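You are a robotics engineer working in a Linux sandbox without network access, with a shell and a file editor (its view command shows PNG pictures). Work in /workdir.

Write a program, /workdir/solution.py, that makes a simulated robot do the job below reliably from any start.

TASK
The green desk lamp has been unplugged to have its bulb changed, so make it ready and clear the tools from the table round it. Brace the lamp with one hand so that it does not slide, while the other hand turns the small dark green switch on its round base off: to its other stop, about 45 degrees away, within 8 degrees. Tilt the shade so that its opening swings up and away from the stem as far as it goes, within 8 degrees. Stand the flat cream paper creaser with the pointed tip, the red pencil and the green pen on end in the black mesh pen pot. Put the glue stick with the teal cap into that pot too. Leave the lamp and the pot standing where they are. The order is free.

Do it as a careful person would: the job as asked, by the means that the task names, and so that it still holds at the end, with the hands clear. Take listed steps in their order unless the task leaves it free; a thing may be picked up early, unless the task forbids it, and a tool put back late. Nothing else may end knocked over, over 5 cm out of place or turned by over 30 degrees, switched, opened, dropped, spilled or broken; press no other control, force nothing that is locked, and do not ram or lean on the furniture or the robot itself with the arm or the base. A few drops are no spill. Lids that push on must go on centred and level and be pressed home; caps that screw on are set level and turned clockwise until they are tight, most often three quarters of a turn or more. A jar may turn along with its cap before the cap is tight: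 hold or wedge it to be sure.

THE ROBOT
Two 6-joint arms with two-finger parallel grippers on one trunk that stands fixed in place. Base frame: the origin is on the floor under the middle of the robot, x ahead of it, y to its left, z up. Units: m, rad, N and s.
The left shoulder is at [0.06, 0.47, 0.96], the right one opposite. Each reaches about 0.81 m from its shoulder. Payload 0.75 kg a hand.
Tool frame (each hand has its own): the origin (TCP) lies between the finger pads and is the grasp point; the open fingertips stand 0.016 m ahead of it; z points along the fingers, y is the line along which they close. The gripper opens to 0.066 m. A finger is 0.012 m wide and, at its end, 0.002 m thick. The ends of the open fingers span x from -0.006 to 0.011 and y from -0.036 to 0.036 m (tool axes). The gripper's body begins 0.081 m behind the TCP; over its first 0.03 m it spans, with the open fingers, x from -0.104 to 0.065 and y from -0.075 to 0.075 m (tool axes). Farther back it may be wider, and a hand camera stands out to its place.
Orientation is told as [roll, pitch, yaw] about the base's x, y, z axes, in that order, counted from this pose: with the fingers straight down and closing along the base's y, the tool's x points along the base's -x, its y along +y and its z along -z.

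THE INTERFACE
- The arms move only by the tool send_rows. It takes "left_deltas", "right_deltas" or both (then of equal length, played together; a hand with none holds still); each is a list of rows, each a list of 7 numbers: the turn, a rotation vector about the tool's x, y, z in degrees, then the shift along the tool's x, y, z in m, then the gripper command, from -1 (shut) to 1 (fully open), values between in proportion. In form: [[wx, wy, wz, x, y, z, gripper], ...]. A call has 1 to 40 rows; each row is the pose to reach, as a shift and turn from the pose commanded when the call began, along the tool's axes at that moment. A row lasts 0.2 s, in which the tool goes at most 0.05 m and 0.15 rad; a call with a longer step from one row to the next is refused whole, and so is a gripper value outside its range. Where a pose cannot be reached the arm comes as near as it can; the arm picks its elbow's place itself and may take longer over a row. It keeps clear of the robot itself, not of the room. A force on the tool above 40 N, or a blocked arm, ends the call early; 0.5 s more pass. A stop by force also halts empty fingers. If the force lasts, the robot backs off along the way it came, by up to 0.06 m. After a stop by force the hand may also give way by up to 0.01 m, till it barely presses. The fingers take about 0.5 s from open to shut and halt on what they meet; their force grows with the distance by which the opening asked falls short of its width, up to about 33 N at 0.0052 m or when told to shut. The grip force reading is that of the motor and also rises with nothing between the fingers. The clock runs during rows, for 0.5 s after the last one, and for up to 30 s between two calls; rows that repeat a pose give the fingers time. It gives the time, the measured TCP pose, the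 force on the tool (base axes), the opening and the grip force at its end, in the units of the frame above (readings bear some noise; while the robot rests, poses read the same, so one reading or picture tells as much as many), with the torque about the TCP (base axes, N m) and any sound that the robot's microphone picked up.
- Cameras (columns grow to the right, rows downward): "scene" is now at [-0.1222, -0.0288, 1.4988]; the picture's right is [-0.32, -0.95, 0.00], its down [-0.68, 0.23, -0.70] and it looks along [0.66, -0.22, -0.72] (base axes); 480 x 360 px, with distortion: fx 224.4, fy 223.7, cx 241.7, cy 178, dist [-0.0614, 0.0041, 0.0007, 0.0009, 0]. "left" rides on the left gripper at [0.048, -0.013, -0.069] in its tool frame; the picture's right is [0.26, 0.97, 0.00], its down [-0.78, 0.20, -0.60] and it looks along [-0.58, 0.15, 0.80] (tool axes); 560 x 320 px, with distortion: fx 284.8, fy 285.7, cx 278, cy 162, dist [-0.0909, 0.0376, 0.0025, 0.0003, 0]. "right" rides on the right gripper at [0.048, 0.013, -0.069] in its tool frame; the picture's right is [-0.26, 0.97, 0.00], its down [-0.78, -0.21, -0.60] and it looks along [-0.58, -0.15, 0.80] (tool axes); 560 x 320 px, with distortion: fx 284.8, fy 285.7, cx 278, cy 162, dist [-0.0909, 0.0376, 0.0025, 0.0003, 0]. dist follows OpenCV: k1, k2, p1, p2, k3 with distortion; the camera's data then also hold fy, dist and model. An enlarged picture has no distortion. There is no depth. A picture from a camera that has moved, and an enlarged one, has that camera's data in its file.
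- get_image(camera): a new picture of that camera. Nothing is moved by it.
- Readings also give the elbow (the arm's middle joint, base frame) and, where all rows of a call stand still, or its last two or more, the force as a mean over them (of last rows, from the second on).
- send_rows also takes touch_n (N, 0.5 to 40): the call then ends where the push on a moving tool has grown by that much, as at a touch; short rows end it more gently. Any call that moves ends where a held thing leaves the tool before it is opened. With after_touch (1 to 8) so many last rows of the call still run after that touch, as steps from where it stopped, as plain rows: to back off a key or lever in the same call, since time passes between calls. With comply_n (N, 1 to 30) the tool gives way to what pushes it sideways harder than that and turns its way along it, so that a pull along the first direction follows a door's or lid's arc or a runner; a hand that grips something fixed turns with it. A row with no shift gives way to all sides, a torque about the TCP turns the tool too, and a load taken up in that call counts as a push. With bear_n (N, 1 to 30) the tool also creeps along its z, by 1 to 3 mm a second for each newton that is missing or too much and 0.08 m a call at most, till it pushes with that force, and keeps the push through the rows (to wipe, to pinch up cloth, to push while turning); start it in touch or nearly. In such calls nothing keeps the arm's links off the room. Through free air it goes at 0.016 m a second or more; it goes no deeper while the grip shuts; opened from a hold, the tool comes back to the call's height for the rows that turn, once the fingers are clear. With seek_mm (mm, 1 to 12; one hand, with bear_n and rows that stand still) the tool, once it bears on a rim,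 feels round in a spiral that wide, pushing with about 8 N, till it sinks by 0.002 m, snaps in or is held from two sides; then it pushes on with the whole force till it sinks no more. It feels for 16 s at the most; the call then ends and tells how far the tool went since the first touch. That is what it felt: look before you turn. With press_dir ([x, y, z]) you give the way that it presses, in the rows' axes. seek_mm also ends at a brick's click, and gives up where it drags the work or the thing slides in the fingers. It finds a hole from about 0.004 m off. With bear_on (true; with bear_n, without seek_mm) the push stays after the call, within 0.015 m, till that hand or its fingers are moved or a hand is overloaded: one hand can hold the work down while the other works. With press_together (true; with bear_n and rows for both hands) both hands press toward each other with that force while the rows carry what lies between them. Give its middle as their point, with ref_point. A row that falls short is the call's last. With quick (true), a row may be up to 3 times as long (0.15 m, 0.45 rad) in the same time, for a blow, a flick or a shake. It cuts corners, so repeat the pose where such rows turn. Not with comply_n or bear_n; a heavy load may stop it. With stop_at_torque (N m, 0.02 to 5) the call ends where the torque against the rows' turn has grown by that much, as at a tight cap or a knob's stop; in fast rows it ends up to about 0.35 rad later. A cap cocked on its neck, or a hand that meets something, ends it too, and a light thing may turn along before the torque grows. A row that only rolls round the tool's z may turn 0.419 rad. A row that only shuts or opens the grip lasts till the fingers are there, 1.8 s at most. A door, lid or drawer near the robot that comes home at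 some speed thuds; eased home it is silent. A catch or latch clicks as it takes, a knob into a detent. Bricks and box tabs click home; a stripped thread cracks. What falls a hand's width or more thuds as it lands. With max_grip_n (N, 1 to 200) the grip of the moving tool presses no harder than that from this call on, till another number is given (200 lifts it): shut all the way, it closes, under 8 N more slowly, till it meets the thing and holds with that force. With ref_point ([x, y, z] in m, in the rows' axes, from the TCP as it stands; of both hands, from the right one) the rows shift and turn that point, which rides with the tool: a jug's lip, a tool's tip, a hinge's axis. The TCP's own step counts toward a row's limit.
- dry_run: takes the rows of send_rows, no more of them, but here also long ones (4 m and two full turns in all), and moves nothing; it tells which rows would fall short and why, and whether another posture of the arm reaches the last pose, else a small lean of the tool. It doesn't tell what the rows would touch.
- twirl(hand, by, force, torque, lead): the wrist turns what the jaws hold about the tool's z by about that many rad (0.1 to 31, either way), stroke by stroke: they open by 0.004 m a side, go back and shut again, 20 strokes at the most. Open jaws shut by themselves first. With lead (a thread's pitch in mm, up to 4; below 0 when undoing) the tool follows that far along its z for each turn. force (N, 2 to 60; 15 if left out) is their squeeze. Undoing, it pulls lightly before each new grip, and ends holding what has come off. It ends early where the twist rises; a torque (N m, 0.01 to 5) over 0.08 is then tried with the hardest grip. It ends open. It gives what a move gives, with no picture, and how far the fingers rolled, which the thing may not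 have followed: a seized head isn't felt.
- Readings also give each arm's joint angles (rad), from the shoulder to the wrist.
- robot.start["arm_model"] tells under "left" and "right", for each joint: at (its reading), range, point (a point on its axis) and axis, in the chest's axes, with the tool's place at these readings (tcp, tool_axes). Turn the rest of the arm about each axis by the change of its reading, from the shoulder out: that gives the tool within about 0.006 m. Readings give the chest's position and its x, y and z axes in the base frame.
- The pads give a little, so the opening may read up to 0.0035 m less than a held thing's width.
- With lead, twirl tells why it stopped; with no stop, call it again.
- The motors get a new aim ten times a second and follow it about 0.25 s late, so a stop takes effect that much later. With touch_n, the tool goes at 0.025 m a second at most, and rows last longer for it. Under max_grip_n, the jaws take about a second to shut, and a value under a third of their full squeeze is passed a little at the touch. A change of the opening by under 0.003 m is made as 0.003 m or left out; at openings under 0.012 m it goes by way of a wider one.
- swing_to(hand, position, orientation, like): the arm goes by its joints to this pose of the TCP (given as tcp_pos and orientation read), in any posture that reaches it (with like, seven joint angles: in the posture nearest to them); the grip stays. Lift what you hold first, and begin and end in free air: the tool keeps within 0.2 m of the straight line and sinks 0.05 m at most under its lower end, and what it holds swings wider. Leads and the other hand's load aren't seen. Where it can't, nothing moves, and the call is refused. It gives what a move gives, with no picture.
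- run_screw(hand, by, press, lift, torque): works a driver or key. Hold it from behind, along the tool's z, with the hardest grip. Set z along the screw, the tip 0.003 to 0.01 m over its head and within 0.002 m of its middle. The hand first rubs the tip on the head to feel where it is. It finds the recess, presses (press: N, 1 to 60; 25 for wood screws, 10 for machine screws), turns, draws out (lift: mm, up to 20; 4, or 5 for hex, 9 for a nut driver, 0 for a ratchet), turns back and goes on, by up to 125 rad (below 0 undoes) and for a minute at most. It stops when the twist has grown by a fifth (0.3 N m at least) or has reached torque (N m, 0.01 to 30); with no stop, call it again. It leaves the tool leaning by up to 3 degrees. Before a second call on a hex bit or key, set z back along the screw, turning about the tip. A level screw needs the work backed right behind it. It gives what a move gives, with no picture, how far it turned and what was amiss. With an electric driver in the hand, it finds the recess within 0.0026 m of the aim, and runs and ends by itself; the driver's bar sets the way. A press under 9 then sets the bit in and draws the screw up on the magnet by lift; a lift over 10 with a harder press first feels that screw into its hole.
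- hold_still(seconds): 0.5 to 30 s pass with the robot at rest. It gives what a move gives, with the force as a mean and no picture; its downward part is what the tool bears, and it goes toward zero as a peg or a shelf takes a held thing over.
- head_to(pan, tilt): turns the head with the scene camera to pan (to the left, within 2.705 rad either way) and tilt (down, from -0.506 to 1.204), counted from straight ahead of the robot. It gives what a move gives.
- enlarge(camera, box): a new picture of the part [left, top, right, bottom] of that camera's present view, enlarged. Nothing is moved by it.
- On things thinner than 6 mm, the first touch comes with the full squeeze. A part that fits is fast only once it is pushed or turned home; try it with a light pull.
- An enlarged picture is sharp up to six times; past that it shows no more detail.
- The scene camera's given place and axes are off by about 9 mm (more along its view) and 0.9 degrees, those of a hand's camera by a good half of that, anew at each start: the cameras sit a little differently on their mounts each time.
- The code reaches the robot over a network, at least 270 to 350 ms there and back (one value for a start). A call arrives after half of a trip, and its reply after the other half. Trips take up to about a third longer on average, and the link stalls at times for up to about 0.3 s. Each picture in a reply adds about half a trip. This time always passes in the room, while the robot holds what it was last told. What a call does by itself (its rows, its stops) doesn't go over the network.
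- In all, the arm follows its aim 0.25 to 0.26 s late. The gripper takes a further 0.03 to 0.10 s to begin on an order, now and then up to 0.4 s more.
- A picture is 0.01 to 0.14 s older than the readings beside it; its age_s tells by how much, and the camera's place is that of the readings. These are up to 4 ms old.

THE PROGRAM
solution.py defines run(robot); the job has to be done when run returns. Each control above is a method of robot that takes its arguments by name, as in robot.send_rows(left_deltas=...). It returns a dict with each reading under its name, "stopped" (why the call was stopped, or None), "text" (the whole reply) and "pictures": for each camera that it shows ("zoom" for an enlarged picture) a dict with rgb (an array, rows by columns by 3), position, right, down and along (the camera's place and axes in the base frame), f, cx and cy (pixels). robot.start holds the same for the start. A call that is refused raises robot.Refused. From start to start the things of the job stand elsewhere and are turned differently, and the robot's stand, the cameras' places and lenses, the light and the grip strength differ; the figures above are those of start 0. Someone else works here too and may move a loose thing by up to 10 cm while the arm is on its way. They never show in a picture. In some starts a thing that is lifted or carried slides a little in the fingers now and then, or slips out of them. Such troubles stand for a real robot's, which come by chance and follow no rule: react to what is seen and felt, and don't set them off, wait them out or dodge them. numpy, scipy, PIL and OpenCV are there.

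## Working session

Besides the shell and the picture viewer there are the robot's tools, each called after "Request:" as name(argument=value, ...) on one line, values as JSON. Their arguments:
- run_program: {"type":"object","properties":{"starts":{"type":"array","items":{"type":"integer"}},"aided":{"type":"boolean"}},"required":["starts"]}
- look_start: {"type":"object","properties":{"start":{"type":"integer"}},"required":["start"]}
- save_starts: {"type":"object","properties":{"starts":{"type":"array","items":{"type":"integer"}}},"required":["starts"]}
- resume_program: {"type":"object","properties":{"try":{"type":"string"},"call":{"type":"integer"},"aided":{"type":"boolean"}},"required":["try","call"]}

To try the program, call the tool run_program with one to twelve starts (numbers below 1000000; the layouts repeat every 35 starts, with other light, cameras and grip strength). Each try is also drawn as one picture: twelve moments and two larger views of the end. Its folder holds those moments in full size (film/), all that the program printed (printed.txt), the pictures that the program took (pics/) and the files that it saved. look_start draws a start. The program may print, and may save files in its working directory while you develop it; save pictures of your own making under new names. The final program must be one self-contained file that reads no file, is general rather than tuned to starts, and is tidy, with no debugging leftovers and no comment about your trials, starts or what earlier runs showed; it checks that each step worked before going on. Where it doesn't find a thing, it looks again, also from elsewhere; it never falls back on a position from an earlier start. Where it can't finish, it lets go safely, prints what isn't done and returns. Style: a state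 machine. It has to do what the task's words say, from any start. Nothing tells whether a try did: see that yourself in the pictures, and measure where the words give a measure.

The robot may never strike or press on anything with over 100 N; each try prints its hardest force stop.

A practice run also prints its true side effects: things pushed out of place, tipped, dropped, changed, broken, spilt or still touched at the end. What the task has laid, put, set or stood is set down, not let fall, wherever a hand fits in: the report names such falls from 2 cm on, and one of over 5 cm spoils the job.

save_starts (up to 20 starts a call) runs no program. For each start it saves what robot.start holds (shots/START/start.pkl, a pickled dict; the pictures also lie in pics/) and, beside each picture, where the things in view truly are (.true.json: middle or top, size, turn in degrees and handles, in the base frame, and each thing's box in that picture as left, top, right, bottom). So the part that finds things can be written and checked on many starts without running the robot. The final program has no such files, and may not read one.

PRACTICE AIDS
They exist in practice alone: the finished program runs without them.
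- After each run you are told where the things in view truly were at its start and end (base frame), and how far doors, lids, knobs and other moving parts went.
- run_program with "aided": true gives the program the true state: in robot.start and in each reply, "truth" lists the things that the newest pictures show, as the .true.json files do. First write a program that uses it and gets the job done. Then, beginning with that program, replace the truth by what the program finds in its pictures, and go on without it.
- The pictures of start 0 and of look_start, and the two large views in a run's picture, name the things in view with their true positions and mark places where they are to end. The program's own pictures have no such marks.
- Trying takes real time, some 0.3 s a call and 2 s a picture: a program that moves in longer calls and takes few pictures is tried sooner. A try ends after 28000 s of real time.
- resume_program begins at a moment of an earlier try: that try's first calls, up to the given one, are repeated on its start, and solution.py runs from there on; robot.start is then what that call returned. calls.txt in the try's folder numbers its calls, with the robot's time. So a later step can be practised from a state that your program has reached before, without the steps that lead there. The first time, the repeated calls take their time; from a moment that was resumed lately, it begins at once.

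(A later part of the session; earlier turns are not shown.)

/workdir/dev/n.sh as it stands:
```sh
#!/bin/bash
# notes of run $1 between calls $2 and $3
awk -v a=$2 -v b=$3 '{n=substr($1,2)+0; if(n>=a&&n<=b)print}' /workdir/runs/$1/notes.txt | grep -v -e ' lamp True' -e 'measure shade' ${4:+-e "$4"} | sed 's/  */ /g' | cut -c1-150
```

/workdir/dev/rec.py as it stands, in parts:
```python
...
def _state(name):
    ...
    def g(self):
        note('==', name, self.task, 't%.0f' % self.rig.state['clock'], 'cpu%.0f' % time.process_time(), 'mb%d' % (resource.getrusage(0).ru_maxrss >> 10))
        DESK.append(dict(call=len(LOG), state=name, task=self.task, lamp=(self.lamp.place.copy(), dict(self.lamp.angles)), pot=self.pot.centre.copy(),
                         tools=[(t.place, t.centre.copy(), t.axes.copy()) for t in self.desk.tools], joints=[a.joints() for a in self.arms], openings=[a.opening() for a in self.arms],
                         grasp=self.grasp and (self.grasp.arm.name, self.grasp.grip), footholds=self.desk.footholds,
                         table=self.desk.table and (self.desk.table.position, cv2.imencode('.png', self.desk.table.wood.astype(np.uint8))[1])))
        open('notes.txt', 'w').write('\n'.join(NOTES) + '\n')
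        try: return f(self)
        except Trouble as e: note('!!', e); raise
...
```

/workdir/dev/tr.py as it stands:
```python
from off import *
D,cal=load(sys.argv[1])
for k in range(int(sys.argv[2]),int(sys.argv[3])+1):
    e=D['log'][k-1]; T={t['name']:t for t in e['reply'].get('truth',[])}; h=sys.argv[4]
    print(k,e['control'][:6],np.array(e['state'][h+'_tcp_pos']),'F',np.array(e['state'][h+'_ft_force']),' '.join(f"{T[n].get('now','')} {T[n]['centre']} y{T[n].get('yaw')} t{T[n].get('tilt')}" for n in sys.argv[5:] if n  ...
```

Request:
run_program(starts=[105,106,107,108,109,110,111,112,113])

```text
start 105: the program ran to its end; ended at 861 s after 304 calls; force stops 0; side effects: green lamp was pushed out of place; picture: runs/018_start105/film.png
truly, at the start (base frame, m): green desk lamp middle [0.53, -0.03, 0.939], turned -90.0 degrees; lamp shade middle [0.492, -0.05, 1.063], turned to 0.1 degrees (shut -35.0, open 20.0); bone folder middle [0.522, -0.172, 0.752], turned 163.0 degrees; pen pot middle [0.44, 0.14, 0.799], turned 108.0 degrees; pencil middle [0.321, 0.111, 0.754], turned 112.0 degrees; pen middle [0.353, -0.069, 0.755], turned 175.0 degrees; glue stick middle [0.411, -0.014, 0.798], turned 170.0 degrees
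truly, at the end (base frame, m): green desk lamp middle [0.481, 0.037, 0.939], turned -145.0 degrees; lamp switch middle [0.527, 0.101, 0.782], turned to -0.0 degrees (shut 0.0, open 45.0); lamp shade middle [0.427, 0.081, 1.095], turned to -34.6 degrees (shut -35.0, open 20.0); bone folder middle [0.417, 0.154, 0.828], turned 51.0 degrees; pen pot middle [0.437, 0.154, 0.799], turned 112.0 degrees; pencil middle [0.429, 0.149, 0.83], turned -135.0 degrees; pen middle [0.425, 0.144, 0.815], turned -71.0 degrees; glue stick middle [0.448, 0.139, 0.802], turned 81.0 degrees
truly, parts that move: lamp shade turns from -35 (shut) to 20 (open) degrees: 0.1 at the start, -35 to 20 on the way, -34.6 at the end; lamp switch turns from 0 (shut) to 45 (open) degrees: 45 at the start, 0 to 45 on the way, -0 at the end
Setback in push: the right arm was stopped: stopped in row 14 (right hand): the arm was blocked; the commanded pose is now the measured one.
The job is done.

start 106: the program ran to its end; ended at 766 s after 275 calls; force stops 0; side effects: none; picture: runs/018_start106/film.png
truly, at the start (base frame, m): green desk lamp middle [0.469, -0.044, 0.939], turned -171.0 degrees; lamp switch middle [0.535, -0.015, 0.79], turned to 45.0 degrees (shut 0.0, open 45.0); lamp shade middle [0.443, -0.01, 1.063], turned to 0.0 degrees (shut -35.0, open 20.0); bone folder middle [0.458, -0.267, 0.752], turned -76.0 degrees; pen pot middle [0.372, 0.276, 0.799], turned 96.0 degrees; pencil middle [0.329, 0.158, 0.754], turned 17.0 degrees; pen middle [0.358, 0.092, 0.755], turned -172.0 degrees; glue stick middle [0.332, -0.014, 0.798], turned 167.0 degrees
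truly, at the end (base frame, m): green desk lamp middle [0.47, -0.043, 0.939], turned -172.0 degrees; lamp switch middle [0.54, -0.007, 0.782], turned to -0.0 degrees (shut 0.0, open 45.0); lamp shade middle [0.441, 0.02, 1.095], turned to -34.7 degrees (shut -35.0, open 20.0); bone folder middle [0.383, 0.259, 0.828], turned 76.0 degrees; pen pot middle [0.372, 0.276, 0.799], turned 96.0 degrees; pencil middle [0.392, 0.283, 0.827], turned 152.0 degrees; pen middle [0.37, 0.269, 0.812], turned -111.0 degrees; glue stick middle [0.354, 0.277, 0.802], turned -44.0 degrees
truly, parts that move: lamp switch turns from 0 (shut) to 45 (open) degrees: 45 at the start, 0 to 45 on the way, -0 at the end; lamp shade turns from -35 (shut) to 20 (open) degrees: 0 at the start, -35 to 0.7 on the way, -34.7 at the end; glue gun switch slides from 0 (shut) to 7 (open) mm: 0 at the start, 0 to 0 on the way, 0 at the end
Setback in take: the fingers missed the paper creaser.
The job is done.

start 107: the program ran to its end; ended at 812 s after 289 calls; force stops 0; side effects: none; picture: runs/018_start107/film.png
truly, at the start (base frame, m): green desk lamp middle [0.58, -0.03, 0.939], turned -90.0 degrees; lamp shade middle [0.542, -0.05, 1.063], turned to 0.1 degrees (shut -35.0, open 20.0); bone folder middle [0.519, -0.294, 0.752], turned -157.0 degrees; pen pot middle [0.508, 0.257, 0.799], turned 99.0 degrees; pencil middle [0.405, 0.169, 0.754], turned 120.0 degrees; pen middle [0.349, -0.038, 0.755], turned -72.0 degrees; glue stick middle [0.468, -0.079, 0.798], turned 4.0 degrees
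truly, at the end (base frame, m): green desk lamp middle [0.579, -0.03, 0.939], turned -90.0 degrees; lamp switch middle [0.554, 0.045, 0.782], turned to -0.0 degrees (shut 0.0, open 45.0); lamp shade middle [0.512, -0.049, 1.095], turned to -34.4 degrees (shut -35.0, open 20.0); bone folder middle [0.501, 0.269, 0.829], turned -108.0 degrees; pen pot middle [0.509, 0.255, 0.799], turned 98.0 degrees; pencil middle [0.527, 0.231, 0.838], turned -76.0 degrees; pen middle [0.508, 0.248, 0.812], turned 113.0 degrees; glue stick middle [0.525, 0.269, 0.802], turned 97.0 degrees
truly, parts that move: lamp shade turns from -35 (shut) to 20 (open) degrees: 0.1 at the start, -35 to 0.6 on the way, -34.4 at the end; lamp switch turns from 0 (shut) to 45 (open) degrees: 45 at the start, 0 to 45 on the way, -0 at the end
Setback in take: the left arm was stopped: stopped in row 7 (left hand): the held thing left the tool; the commanded pose is now the measured one.
The job is done.

start 108: the program ran to its end; ended at 695 s after 249 calls; force stops 0; side effects: none; picture: runs/018_start108/film.png
truly, at the start (base frame, m): green desk lamp middle [0.506, -0.047, 0.939], turned -2.0 degrees; lamp switch middle [0.436, -0.062, 0.79], turned to 45.0 degrees (shut 0.0, open 45.0); lamp shade middle [0.524, -0.085, 1.063], turned to 0.0 degrees (shut -35.0, open 20.0); bone folder middle [0.485, -0.286, 0.752], turned -107.0 degrees; pen pot middle [0.496, 0.248, 0.799], turned 10.0 degrees; pencil middle [0.299, 0.256, 0.754], turned 87.0 degrees; pen middle [0.383, 0.096, 0.755], turned -28.0 degrees; glue stick middle [0.337, -0.059, 0.798], turned -98.0 degrees
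truly, at the end (base frame, m): green desk lamp middle [0.507, -0.047, 0.939], turned 2.0 degrees; lamp switch middle [0.433, -0.076, 0.782], turned to -0.0 degrees (shut 0.0, open 45.0); lamp shade middle [0.528, -0.114, 1.095], turned to -34.7 degrees (shut -35.0, open 20.0); bone folder middle [0.508, 0.256, 0.827], turned -175.0 degrees; pen pot middle [0.496, 0.248, 0.799], turned 10.0 degrees; pencil middle [0.509, 0.271, 0.831], turned -179.0 degrees; pen middle [0.509, 0.247, 0.814], turned 103.0 degrees; glue stick middle [0.494, 0.231, 0.802], turned -126.0 degrees
truly, parts that move: lamp switch turns from 0 (shut) to 45 (open) degrees: 45 at the start, 0 to 45 on the way, -0 at the end; lamp shade turns from -35 (shut) to 20 (open) degrees: 0 at the start, -35 to 0.7 on the way, -34.7 at the end; glue gun switch slides from 0 (shut) to 7 (open) mm: 0 at the start, 0 to 0 on the way, 0 at the end; glue gun trigger slides from 0 (shut) to 12 (open) mm: -0 at the start, -0 to -0 on the way, -0 at the end
The job is done.

start 109: the program ran to its end; ended at 901 s after 312 calls; force stops 0; side effects: none; picture: runs/018_start109/film.png
truly, at the start (base frame, m): green desk lamp middle [0.547, -0.035, 0.941], turned 135.0 degrees; lamp shade middle [0.559, 0.005, 1.062], turned to 2.5 degrees (shut -35.0, open 20.0); bone folder middle [0.536, -0.206, 0.752], turned 169.0 degrees; pen pot middle [0.446, 0.203, 0.799], turned -104.0 degrees; pencil middle [0.379, 0.286, 0.754], turned -89.0 degrees; pen middle [0.299, -0.056, 0.755], turned -103.0 degrees; glue stick middle [0.382, -0.158, 0.798], turned -94.0 degrees
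truly, at the end (base frame, m): green desk lamp middle [0.543, -0.032, 0.941], turned 138.0 degrees; lamp switch middle [0.614, -0.065, 0.783], turned to -0.0 degrees (shut 0.0, open 45.0); lamp shade middle [0.576, 0.033, 1.096], turned to -34.7 degrees (shut -35.0, open 20.0); bone folder middle [0.431, 0.205, 0.829], turned -52.0 degrees; pen pot middle [0.446, 0.203, 0.799], turned -104.0 degrees; pencil middle [0.447, 0.205, 0.834], turned 89.0 degrees; pen middle [0.452, 0.203, 0.812], turned 140.0 degrees; glue stick middle [0.466, 0.215, 0.802], turned -129.0 degrees
truly, parts that move: lamp shade turns from -35 (shut) to 20 (open) degrees: 2.5 at the start, -35 to 3.1 on the way, -34.7 at the end; lamp switch turns from 0 (shut) to 45 (open) degrees: 45 at the start, 0 to 45 on the way, -0 at the end; glue gun trigger slides from 0 (shut) to 12 (open) mm: -0 at the start, -0 to -0 on the way, -0 at the end
Setback in take: the left arm was stopped: stopped in row 6 (left hand): the held thing left the tool; the commanded pose is now the measured one.
The job is done.

start 110: the program ran to its end; ended at 819 s after 293 calls; force stops 0; side effects: none; picture: runs/018_start110/film.png
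truly, at the start (base frame, m): green desk lamp middle [0.59, -0.047, 0.939], turned -5.0 degrees; lamp shade middle [0.606, -0.086, 1.063], turned to 0.0 degrees (shut -35.0, open 20.0); bone folder middle [0.462, -0.276, 0.752], turned 91.0 degrees; pen pot middle [0.517, 0.349, 0.799], turned 12.0 degrees; pencil middle [0.381, 0.317, 0.754], turned -68.0 degrees; pen middle [0.362, 0.074, 0.755], turned 110.0 degrees; glue stick middle [0.461, -0.102, 0.798], turned 0.0 degrees
truly, at the end (base frame, m): green desk lamp middle [0.589, -0.046, 0.939], turned -2.0 degrees; lamp switch middle [0.513, -0.069, 0.782], turned to -0.0 degrees (shut 0.0, open 45.0); lamp shade middle [0.606, -0.113, 1.094], turned to -34.0 degrees (shut -35.0, open 20.0); bone folder middle [0.532, 0.37, 0.833], turned 82.0 degrees; pen pot middle [0.517, 0.349, 0.799], turned 12.0 degrees; pencil middle [0.497, 0.345, 0.828], turned -130.0 degrees; pen middle [0.52, 0.342, 0.812], turned -45.0 degrees; glue stick middle [0.509, 0.328, 0.802], turned 41.0 degrees
truly, parts that move: lamp shade turns from -35 (shut) to 20 (open) degrees: 0 at the start, -34.2 to 0.7 on the way, -34 at the end; lamp switch turns from 0 (shut) to 45 (open) degrees: 45 at the start, 0 to 45 on the way, -0 at the end; glue gun trigger slides from 0 (shut) to 12 (open) mm: -0 at the start, -0 to -0 on the way, -0 at the end
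Setback in take: the fingers missed the paper creaser.
The job is done.

start 111: the program ran to its end; ended at 881 s after 315 calls; force stops 0; side effects: none; picture: runs/018_start111/film.png
truly, at the start (base frame, m): green desk lamp middle [0.544, -0.055, 0.939], turned 163.0 degrees; lamp switch middle [0.615, -0.058, 0.79], turned to 45.0 degrees (shut 0.0, open 45.0); lamp shade middle [0.536, -0.013, 1.063], turned to 0.1 degrees (shut -35.0, open 20.0); bone folder middle [0.452, -0.321, 0.752], turned 95.0 degrees; pen pot middle [0.49, 0.275, 0.799], turned 45.0 degrees; pencil middle [0.323, 0.246, 0.754], turned 90.0 degrees; pen middle [0.341, 0.051, 0.755], turned 27.0 degrees; glue stick middle [0.306, -0.21, 0.798], turned 50.0 degrees
truly, at the end (base frame, m): green desk lamp middle [0.543, -0.056, 0.939], turned 163.0 degrees; lamp switch middle [0.622, -0.053, 0.782], turned to -0.0 degrees (shut 0.0, open 45.0); lamp shade middle [0.543, 0.012, 1.092], turned to -32.3 degrees (shut -35.0, open 20.0); bone folder middle [0.466, 0.284, 0.838], turned -145.0 degrees; pen pot middle [0.481, 0.301, 0.799], turned 47.0 degrees; pencil middle [0.466, 0.294, 0.84], turned 123.0 degrees; pen middle [0.492, 0.287, 0.815], turned -160.0 degrees; glue stick middle [0.483, 0.313, 0.803], turned 25.0 degrees
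truly, parts that move: lamp switch turns from 0 (shut) to 45 (open) degrees: 45 at the start, 0 to 45 on the way, -0 at the end; lamp shade turns from -35 (shut) to 20 (open) degrees: 0.1 at the start, -32.6 to 0.9 on the way, -32.3 at the end; glue gun trigger slides from 0 (shut) to 12 (open) mm: -0 at the start, -0 to -0 on the way, -0 at the end; glue gun switch slides from 0 (shut) to 7 (open) mm: 0 at the start, 0 to 0 on the way, 0 at the end
Setback in insert: the paper creaser did not go down into the pot.
Setback in aim: there is no way into the pot with the paper creaser.
Setback in aim: there is no way into the pot with the paper creaser.
The job is done.

start 112: the program ran to its end; ended at 814 s after 291 calls; force stops 0; side effects: none; picture: runs/018_start112/film.png
truly, at the start (base frame, m): green desk lamp middle [0.58, 0.02, 0.939], turned -90.0 degrees; lamp shade middle [0.542, 0.0, 1.063], turned to 0.1 degrees (shut -35.0, open 20.0); bone folder middle [0.557, -0.263, 0.752], turned 83.0 degrees; pen pot middle [0.557, 0.177, 0.799], turned -169.0 degrees; pencil middle [0.429, 0.303, 0.754], turned 144.0 degrees; pen middle [0.403, 0.076, 0.755], turned 109.0 degrees; glue stick middle [0.465, -0.064, 0.798], turned -109.0 degrees
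truly, at the end (base frame, m): green desk lamp middle [0.576, 0.019, 0.939], turned -76.0 degrees; lamp switch middle [0.533, 0.085, 0.782], turned to -0.0 degrees (shut 0.0, open 45.0); lamp shade middle [0.517, -0.016, 1.095], turned to -34.7 degrees (shut -35.0, open 20.0); bone folder middle [0.544, 0.172, 0.827], turned 43.0 degrees; pen pot middle [0.557, 0.177, 0.799], turned -169.0 degrees; pencil middle [0.571, 0.199, 0.831], turned 111.0 degrees; pen middle [0.546, 0.166, 0.815], turned -67.0 degrees; glue stick middle [0.57, 0.158, 0.802], turned -6.0 degrees
truly, parts that move: lamp shade turns from -35 (shut) to 20 (open) degrees: 0.1 at the start, -35 to 0.7 on the way, -34.7 at the end; lamp switch turns from 0 (shut) to 45 (open) degrees: 45 at the start, 0 to 45 on the way, -0 at the end
Setback in put_down: the right arm was stopped: stopped in row 17 (right hand): the held thing left the tool; the commanded pose is now the measured one.
The job is done.

start 113: the program ran to its end; ended at 728 s after 269 calls; force stops 0; side effects: none; picture: runs/018_start113/film.png
truly, at the start (base frame, m): green desk lamp middle [0.531, 0.005, 0.939], turned -176.0 degrees; lamp shade middle [0.508, 0.041, 1.063], turned to 0.1 degrees (shut -35.0, open 20.0); bone folder middle [0.447, -0.242, 0.752], turned -151.0 degrees; pen pot middle [0.456, 0.353, 0.799], turned 145.0 degrees; pencil middle [0.34, 0.15, 0.754], turned -124.0 degrees; pen middle [0.329, -0.025, 0.755], turned -94.0 degrees; glue stick middle [0.409, -0.06, 0.798], turned -109.0 degrees
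truly, at the end (base frame, m): green desk lamp middle [0.529, 0.007, 0.939], turned -177.0 degrees; lamp switch middle [0.602, 0.036, 0.782], turned to -0.0 degrees (shut 0.0, open 45.0); lamp shade middle [0.506, 0.072, 1.095], turned to -34.7 degrees (shut -35.0, open 20.0); bone folder middle [0.473, 0.364, 0.827], turned 169.0 degrees; pen pot middle [0.456, 0.353, 0.799], turned 145.0 degrees; pencil middle [0.46, 0.331, 0.828], turned -124.0 degrees; pen middle [0.46, 0.345, 0.813], turned 57.0 degrees; glue stick middle [0.435, 0.346, 0.802], turned -154.0 degrees
truly, parts that move: lamp shade turns from -35 (shut) to 20 (open) degrees: 0.1 at the start, -35 to 0.8 on the way, -34.7 at the end; lamp switch turns from 0 (shut) to 45 (open) degrees: 45 at the start, 0 to 45 on the way, -0 at the end; glue gun switch slides from 0 (shut) to 7 (open) mm: 0 at the start, 0 to 0 on the way, 0 at the end
The job is done.
```

View /workdir/runs/018_start105/film.png

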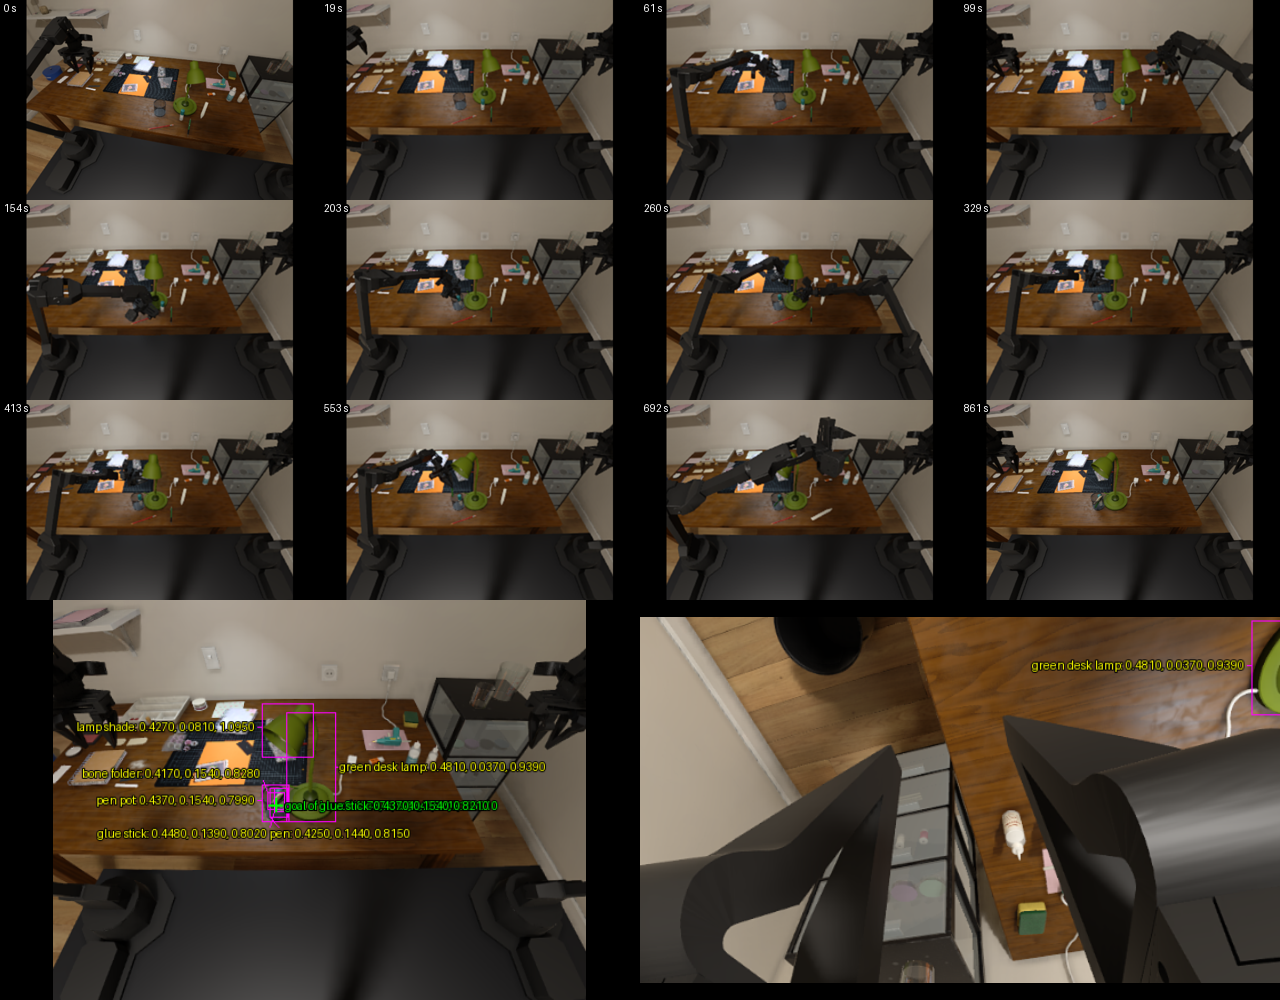

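```bash
cd /workdir/runs/018_start105; ls; ls film; head -c 600 calls.txt; echo; grep -n -i -e stop -e block calls.txt | cut -c1-200; wc -l calls.txt; ls pics | wc -l; ls pics | head -5
```

```text
calls.txt
film
film.png
pics
printed.txt
solution.py
00_0s.png
01_19s.png
02_61s.png
03_99s.png
04_154s.png
05_203s.png
06_260s.png
07_329s.png
08_413s.png
09_553s.png
10_692s.png
11_861s.png
1 1.7 s send_rows
2 2.8 s swing_to
3 4.6 s send_rows
4 5.7 s swing_to
5 7.1 s head_to
6 7.4 s get_image
7 7.9 s enlarge
8 8.4 s enlarge
9 8.9 s enlarge
10 9.4 s enlarge
11 9.9 s enlarge
12 10.4 s enlarge
13 10.9 s enlarge
14 11.4 s enlarge
15 12.5 s enlarge
16 13.0 s enlarge
17 19.5 s send_rows
18 19.8 s get_image
19 21.0 s get_image
20 30.8 s send_rows
21 31.1 s get_image
22 32.3 s get_image
23 42.4 s send_rows
24 43.7 s enlarge
25 50.6 s send_rows
26 50.9 s get_image
27 52.2 s get_image
28 60.7 s send_rows
29 61.0 s get_image
30 67.9 s send_rows
31 68.2 s get_image
32 74.5 s send_rows
33 78.
304 calls.txt
252
000_left.json
000_left.png
000_right.json
000_right.png
000_scene.json
```

```bash
cd /workdir; cp solution.py /workdir/final_018.py; sed -i 's/footholds=self.desk.footholds,/footholds=self.desk.footholds,/' dev/rec.py; cat src/*.py dev/rec.py > solution.py; python3 -c "import solution"; sed -n 76,125p runs/018_start105/calls.txt | tr '\n' ';'
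```

```text
76 225.6 s enlarge;77 226.2 s enlarge;78 227.6 s enlarge;79 228.3 s enlarge;80 233.0 s send_rows;81 241.3 s send_rows;82 241.6 s get_image;83 242.2 s enlarge;84 247.3 s send_rows;85 249.1 s send_rows;86 250.9 s send_rows;87 253.0 s send_rows;88 259.6 s send_rows;89 260.0 s get_image;90 261.0 s enlarge;91 264.8 s send_rows;92 266.6 s send_rows;93 268.5 s send_rows;94 270.3 s send_rows;95 274.4 s send_rows;96 277.2 s send_rows;97 279.4 s send_rows;98 281.9 s send_rows;99 283.7 s send_rows;100 285.7 s send_rows;101 288.8 s send_rows;102 289.1 s get_image;103 296.1 s send_rows;104 296.4 s enlarge;105 298.6 s send_rows;106 302.8 s send_rows;107 311.1 s send_rows;108 311.4 s enlarge;109 311.9 s enlarge;110 312.6 s enlarge;111 314.0 s enlarge;112 320.8 s send_rows;113 328.9 s send_rows;114 329.2 s get_image;115 329.9 s enlarge;116 334.4 s send_rows;117 336.2 s send_rows;118 338.0 s send_rows;119 345.7 s send_rows;120 346.0 s get_image;121 346.7 s enlarge;122 351.2 s send_rows;123 355.4 s send_rows;124 359.3 s send_rows;125 362.8 s send_rows;
```

Request:
run_program(starts=[105,111,112,106], aided=true)

```text
start 105: the program ran to its end; ended at 683 s after 237 calls; force stops 0; side effects: none; picture: runs/019_start105/film.png
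truly, at the start (base frame, m): green desk lamp middle [0.53, -0.03, 0.939], turned -90.0 degrees; lamp shade middle [0.492, -0.05, 1.063], turned to 0.1 degrees (shut -35.0, open 20.0); bone folder middle [0.522, -0.172, 0.752], turned 163.0 degrees; pen pot middle [0.44, 0.14, 0.799], turned 108.0 degrees; pencil middle [0.321, 0.111, 0.754], turned 112.0 degrees; pen middle [0.353, -0.069, 0.755], turned 175.0 degrees; glue stick middle [0.411, -0.014, 0.798], turned 170.0 degrees
truly, at the end (base frame, m): green desk lamp middle [0.525, -0.023, 0.939], turned -96.0 degrees; lamp switch middle [0.507, 0.054, 0.782], turned to -0.0 degrees (shut 0.0, open 45.0); lamp shade middle [0.456, -0.035, 1.095], turned to -34.7 degrees (shut -35.0, open 20.0); bone folder middle [0.454, 0.153, 0.839], turned 70.0 degrees; pen pot middle [0.44, 0.14, 0.799], turned 108.0 degrees; pencil middle [0.422, 0.127, 0.828], turned -100.0 degrees; pen middle [0.431, 0.136, 0.814], turned -100.0 degrees; glue stick middle [0.448, 0.124, 0.802], turned -118.0 degrees
truly, parts that move: lamp shade turns from -35 (shut) to 20 (open) degrees: 0.1 at the start, -34.9 to 5.2 on the way, -34.7 at the end; lamp switch turns from 0 (shut) to 45 (open) degrees: 45 at the start, 0 to 45 on the way, -0 at the end
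The job is done.

start 111: the program ran to its end; ended at 790 s after 289 calls; force stops 0; side effects: none; picture: runs/019_start111/film.png
truly, at the start (base frame, m): green desk lamp middle [0.544, -0.055, 0.939], turned 163.0 degrees; lamp switch middle [0.615, -0.058, 0.79], turned to 45.0 degrees (shut 0.0, open 45.0); lamp shade middle [0.536, -0.013, 1.063], turned to 0.1 degrees (shut -35.0, open 20.0); bone folder middle [0.452, -0.321, 0.752], turned 95.0 degrees; pen pot middle [0.49, 0.275, 0.799], turned 45.0 degrees; pencil middle [0.323, 0.246, 0.754], turned 90.0 degrees; pen middle [0.341, 0.051, 0.755], turned 27.0 degrees; glue stick middle [0.306, -0.21, 0.798], turned 50.0 degrees
truly, at the end (base frame, m): green desk lamp middle [0.542, -0.056, 0.939], turned 163.0 degrees; lamp switch middle [0.621, -0.053, 0.782], turned to -0.0 degrees (shut 0.0, open 45.0); lamp shade middle [0.543, 0.013, 1.095], turned to -34.7 degrees (shut -35.0, open 20.0); bone folder middle [0.486, 0.29, 0.829], turned 69.0 degrees; pen pot middle [0.49, 0.275, 0.799], turned 45.0 degrees; pencil middle [0.463, 0.27, 0.832], turned 70.0 degrees; pen middle [0.498, 0.274, 0.813], turned 120.0 degrees; glue stick middle [0.51, 0.285, 0.803], turned 23.0 degrees
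truly, parts that move: lamp switch turns from 0 (shut) to 45 (open) degrees: 45 at the start, 0 to 45 on the way, -0 at the end; lamp shade turns from -35 (shut) to 20 (open) degrees: 0.1 at the start, -35 to 1 on the way, -34.7 at the end; glue gun trigger slides from 0 (shut) to 12 (open) mm: -0 at the start, -0 to -0 on the way, -0 at the end; glue gun switch slides from 0 (shut) to 7 (open) mm: 0 at the start, 0 to 0 on the way, 0 at the end
Setback in take: the fingers missed the pen.
The job is done.

start 112: the program ran to its end; ended at 756 s after 270 calls; force stops 0; side effects: none; picture: runs/019_start112/film.png
truly, at the start (base frame, m): green desk lamp middle [0.58, 0.02, 0.939], turned -90.0 degrees; lamp shade middle [0.542, 0.0, 1.063], turned to 0.1 degrees (shut -35.0, open 20.0); bone folder middle [0.557, -0.263, 0.752], turned 83.0 degrees; pen pot middle [0.557, 0.177, 0.799], turned -169.0 degrees; pencil middle [0.429, 0.303, 0.754], turned 144.0 degrees; pen middle [0.403, 0.076, 0.755], turned 109.0 degrees; glue stick middle [0.465, -0.064, 0.798], turned -109.0 degrees
truly, at the end (base frame, m): green desk lamp middle [0.579, 0.016, 0.939], turned -84.0 degrees; lamp switch middle [0.546, 0.088, 0.782], turned to -0.0 degrees (shut 0.0, open 45.0); lamp shade middle [0.515, -0.01, 1.095], turned to -34.7 degrees (shut -35.0, open 20.0); bone folder middle [0.561, 0.205, 0.836], turned -74.0 degrees; pen pot middle [0.557, 0.177, 0.799], turned -169.0 degrees; pencil middle [0.553, 0.156, 0.828], turned -58.0 degrees; pen middle [0.556, 0.17, 0.813], turned -60.0 degrees; glue stick middle [0.576, 0.168, 0.802], turned -82.0 degrees
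truly, parts that move: lamp shade turns from -35 (shut) to 20 (open) degrees: 0.1 at the start, -35 to 0.7 on the way, -34.7 at the end; lamp switch turns from 0 (shut) to 45 (open) degrees: 45 at the start, 0 to 45 on the way, -0 at the end
The job is done.

start 106: the program ran to its end; ended at 712 s after 259 calls; force stops 0; side effects: none; picture: runs/019_start106/film.png
truly, at the start (base frame, m): green desk lamp middle [0.469, -0.044, 0.939], turned -171.0 degrees; lamp switch middle [0.535, -0.015, 0.79], turned to 45.0 degrees (shut 0.0, open 45.0); lamp shade middle [0.443, -0.01, 1.063], turned to 0.0 degrees (shut -35.0, open 20.0); bone folder middle [0.458, -0.267, 0.752], turned -76.0 degrees; pen pot middle [0.372, 0.276, 0.799], turned 96.0 degrees; pencil middle [0.329, 0.158, 0.754], turned 17.0 degrees; pen middle [0.358, 0.092, 0.755], turned -172.0 degrees; glue stick middle [0.332, -0.014, 0.798], turned 167.0 degrees
truly, at the end (base frame, m): green desk lamp middle [0.467, -0.04, 0.939], turned -172.0 degrees; lamp switch middle [0.537, -0.005, 0.782], turned to -0.0 degrees (shut 0.0, open 45.0); lamp shade middle [0.439, 0.023, 1.095], turned to -34.7 degrees (shut -35.0, open 20.0); bone folder middle [0.391, 0.257, 0.834], turned 165.0 degrees; pen pot middle [0.372, 0.276, 0.799], turned 96.0 degrees; pencil middle [0.391, 0.28, 0.827], turned 150.0 degrees; pen middle [0.369, 0.268, 0.813], turned -144.0 degrees; glue stick middle [0.351, 0.277, 0.802], turned 76.0 degrees
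truly, parts that move: lamp switch turns from 0 (shut) to 45 (open) degrees: 45 at the start, 0 to 45 on the way, -0 at the end; lamp shade turns from -35 (shut) to 20 (open) degrees: 0 at the start, -35 to 0.7 on the way, -34.7 at the end; glue gun switch slides from 0 (shut) to 7 (open) mm: 0 at the start, 0 to 0 on the way, 0 at the end
The job is done.
```

```bash
cd /workdir/dev; grep -n '== brace shade' ../runs/019_start105/notes.txt; a=$(grep '== brace shade' ../runs/019_start105/notes.txt | head -1 | sed 's/#\([0-9]*\).*/\1/'); ./n.sh 019_start105 $a $((a+26)) 'table '; python3 tr.py 019_start105 $((a+5)) $((a+22)) right 'lamp shade' 'green desk lamp'; sed -n 125,140p ../runs/018_start105/calls.txt | tr '\n' ';'; ls ../runs/018_start105/pics/*.png | sed 's/.*\///' | sed -n 40,62p | tr '\n' ' '
```

```text
132:#110 == brace shade t313 cpu59 mb349
#110 == choose switch t313 cpu59 mb349
#110 == brace shade t313 cpu59 mb349
#110 push r az105 t105 0.94 [0.015 0. ] brace l az-72 t90 4.39 [530,-23,959]
#111 l open 0.04 0.05
#112 l [513,31,959] miss [0,1,0] F4 n3
#113 look 1 False [0,0,0]
#114 offset [1,-2,-2]
#115 l [530,-24,955] miss [-1,0,-2] F9 n9
#116 l [530,-25,957] miss [-1,-1,0] F12 n2
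#117 l [530,-25,959] miss [-1,-1,2] F6 n2
#118 l [533,-24,960] miss [1,0,3] F4 n2
#119 l open 0.00 0.01
#119 == push shade t346 cpu64 mb349
#120 r open 0.00 0.00
#121 r [557,-126,1010] miss [1,-1,3] F1 n2
#122 look -1 False [0,0,0]
#123 offset [0,-2,-4]
#124 r [545,-76,1016] miss [0,0,-1] F1 n9
#125 r [545,-76,1014] miss [0,0,-3] F4 n2
#126 r [546,-75,1016] miss [0,0,-1] F16 n2
#127 r [517,-76,1017] miss [3,-2,-6] F7 n2
#128 r [496,-73,1023] miss [3,-3,-10] F9 n2
#129 r [479,-70,1032] miss [4,-2,-12] F9 n2
#130 r [461,-68,1045] miss [2,0,-11] F17 n2
#131 r [462,-70,1046] miss [1,0,-10] F21 n2
#132 r [478,-72,1042] miss [0,0,1] F8 n9
#133 r [492,-123,1026] miss [0,0,-1] F9 n9
#133 == check_part shade t392 cpu65 mb349
#134 look -1 False [0,0,0]
#135 r [299,-470,1156] miss [-1,0,-2] F6 n2
#136 == review shade t399 cpu66 mb349
115 send_r [ 0.306 -0.466  1.158] F [3.1 0.8 0.3] 5.0 [0.491, -0.039, 1.06] yNone tNone  [0.525, -0.023, 0.939] y-96.0 t0
116 send_r [ 0.306 -0.466  1.158] F [ 2.4 -0.5  0.5] 5.0 [0.491, -0.039, 1.06] yNone tNone  [0.525, -0.023, 0.939] y-96.0 t0
117 send_r [ 0.306 -0.466  1.158] F [1.3 0.2 1. ] 5.0 [0.491, -0.039, 1.06] yNone tNone  [0.525, -0.023, 0.939] y-96.0 t0
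118 send_r [ 0.306 -0.466  1.158] F [ 2.6 -0.2  0.2] 5.0 [0.491, -0.039, 1.06] yNone tNone  [0.525, -0.023, 0.939] y-96.0 t0
119 send_r [ 0.306 -0.466  1.158] F [2.6 0.7 0.8] 5.0 [0.491, -0.039, 1.06] yNone tNone  [0.525, -0.023, 0.939] y-96.0 t0
120 send_r [ 0.306 -0.466  1.158] F [ 1.9 -0.6  1. ] 5.0 [0.491, -0.039, 1.059] yNone tNone  [0.525, -0.023, 0.939] y-96.0 t0
121 send_r [ 0.57  -0.136  1.017] F [-0.2 -0.2  0.6] 5.1 [0.491, -0.039, 1.059] yNone tNone  [0.525, -0.023, 0.939] y-96.0 t0
122 get_im [ 0.57  -0.136  1.017] F [-0.2 -0.2  0.6] 5.1 [0.491, -0.039, 1.059] yNone tNone  [0.525, -0.023, 0.939] y-96.0 t0
123 enlarg [ 0.57  -0.136  1.017] F [-0.2 -0.2  0.6] 5.1 [0.491, -0.039, 1.059] yNone tNone  [0.525, -0.023, 0.939] y-96.0 t0
124 send_r [ 0.56  -0.085  1.023] F [0.8 0.8 0.5] 5.1 [0.491, -0.039, 1.059] yNone tNone  [0.525, -0.023, 0.939] y-96.0 t0
125 send_r [ 0.559 -0.084  1.022] F [-3.8 -1.2 -1.4] 5.2 [0.491, -0.039, 1.059] yNone tNone  [0.525, -0.023, 0.939] y-96.0 t0
126 send_r [ 0.56  -0.084  1.023] F [14.5  5.7 -3.2] 5.2 [0.491, -0.039, 1.059] yNone tNone  [0.525, -0.023, 0.939] y-96.0 t0
127 send_r [ 0.532 -0.084  1.024] F [ 4.7  0.9 -4.6] -0.1 [0.483, -0.039, 1.063] yNone tNone  [0.524, -0.024, 0.94] y-96.0 t0
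128 send_r [ 0.512 -0.08   1.029] F [ 6.4  0.7 -5.8] -11.6 [0.471, -0.037, 1.072] yNone tNone  [0.524, -0.024, 0.94] y-97.0 t0
129 send_r [ 0.494 -0.077  1.038] F [ 4.5  0.8 -7.7] -22.6 [0.461, -0.036, 1.082] yNone tNone  [0.523, -0.024, 0.94] y-97.0 t0
130 send_r [ 0.477 -0.075  1.05 ] F [13.5  6.6 -8.3] -34.7 [0.453, -0.035, 1.095] yNone tNone  [0.523, -0.024, 0.94] y-97.0 t0
131 send_r [ 0.478 -0.077  1.051] F [18.1  7.6 -7.3] -34.9 [0.453, -0.036, 1.096] yNone tNone  [0.523, -0.024, 0.94] y-97.0 t0
132 send_r [ 0.494 -0.079  1.047] F [-7.1 -2.7 -0.9] -34.9 [0.454, -0.035, 1.096] yNone tNone  [0.524, -0.024, 0.94] y-97.0 t0
125 362.8 s send_rows;126 364.6 s hold_still;127 366.4 s send_rows;128 369.7 s send_rows;129 377.8 s send_rows;130 380.0 s send_rows;131 383.6 s send_rows;132 391.5 s send_rows;133 392.6 s swing_to;134 392.9 s enlarge;135 393.4 s enlarge;136 394.1 s enlarge;137 395.8 s enlarge;138 403.4 s send_rows;139 411.5 s send_rows;140 411.8 s get_image;096_zoom.png 097_zoom.png 098_zoom.png 099_zoom.png 100_zoom.png 105_right.png 106_zoom.png 113_left.png 114_zoom.png 127_left.png 130_zoom.png 135_zoom.png 136_zoom.png 137_zoom.png 138_zoom.png 142_left.png 143_zoom.png 148_right.png 149_zoom.png 165_zoom.png 166_zoom.png 167_zoom.png 168_zoom.png 
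```

```bash
cd /workdir && ls && ls runs | tail -20 && wc -l src/*.py && cat n.sh && cat tr.py
```

```text
dev
final_018.py
mont.py
pics
runs
shots
solution.py
src
start0
truth.py
v
016_start33
017_start11
017_start15
017_start26
017_start27
017_start31
017_start32
018_start105
018_start106
018_start107
018_start108
018_start109
018_start110
018_start111
018_start112
018_start113
019_start105
019_start106
019_start111
019_start112
   140 src/10_geometry.py
   351 src/20_views.py
   480 src/30_things.py
   198 src/40_planning.py
   219 src/50_arm.py
   321 src/60_plans.py
   383 src/70_job.py
  2092 totalcat: n.sh: No such file or directory
```

```bash
cd /workdir && python3 tr.py 019_start105 60 120 left 'lamp shade' 'green desk lamp' 2>&1 | cut -c1-220; ./n.sh 019_start105 60 119 | cut -c1-200 | head -120
```

```text
python3.13: can't open file '/workdir/tr.py': [Errno 2] No such file or directorybash: ./n.sh: No such file or directory
```

```bash
cd /workdir && ls dev && cat dev/n.sh && cat dev/tr.py
```

```text
ba.py
common.py
e1.py
e2.py
e3.py
e4.py
e5.py
e6.py
e7.py
ed.py
f1.py
fake.py
g.py
g1.pkl
g1.py
g2.py
g3.py
j1.py
j2.py
j3.py
j4.py
j5.py
l1.py
l2.py
lampmoves.py
lampviews.pkl
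lay.py
lib0.py
n.sh
off.py
p1.py
p2.py
p3.py
pot1.pkl
pot1.py
pot2.py
pot3.pkl
pot3.py
pot4.pkl
pot4.py
pot5.py
pot6.py
q1.py
q2.py
q3.py
rec.py
recal.pkl
reg.py
reg2.py
rp.py
s1.py
s2.py
s3.py
s4.py
snap.py
sub.py
t1.py
t10.py
t11.py
t12.py
t2.py
t3.py
t4.py
t5.py
t6.py
t7.py
t8.py
t9.py
tr.py
wrap.py
#!/bin/bash
# notes of run $1 between calls $2 and $3
awk -v a=$2 -v b=$3 '{n=substr($1,2)+0; if(n>=a&&n<=b)print}' /workdir/runs/$1/notes.txt | grep -v -e ' lamp True' -e 'measure shade' ${4:+-e "$4"} | sed 's/  */ /g' | cut -c1-150
from off import *
D,cal=load(sys.argv[1])
for k in range(int(sys.argv[2]),int(sys.argv[3])+1):
    e=D['log'][k-1]; T={t['name']:t for t in e['reply'].get('truth',[])}; h=sys.argv[4]
    print(k,e['control'][:6],np.array(e['state'][h+'_tcp_pos']),'F',np.array(e['state'][h+'_ft_force']),' '.join(f"{T[n].get('now','')} {T[n]['centre']} y{T[n].get('yaw')} t{T[n].get('tilt')}" for n in sys.argv[5:] if n in T))
```

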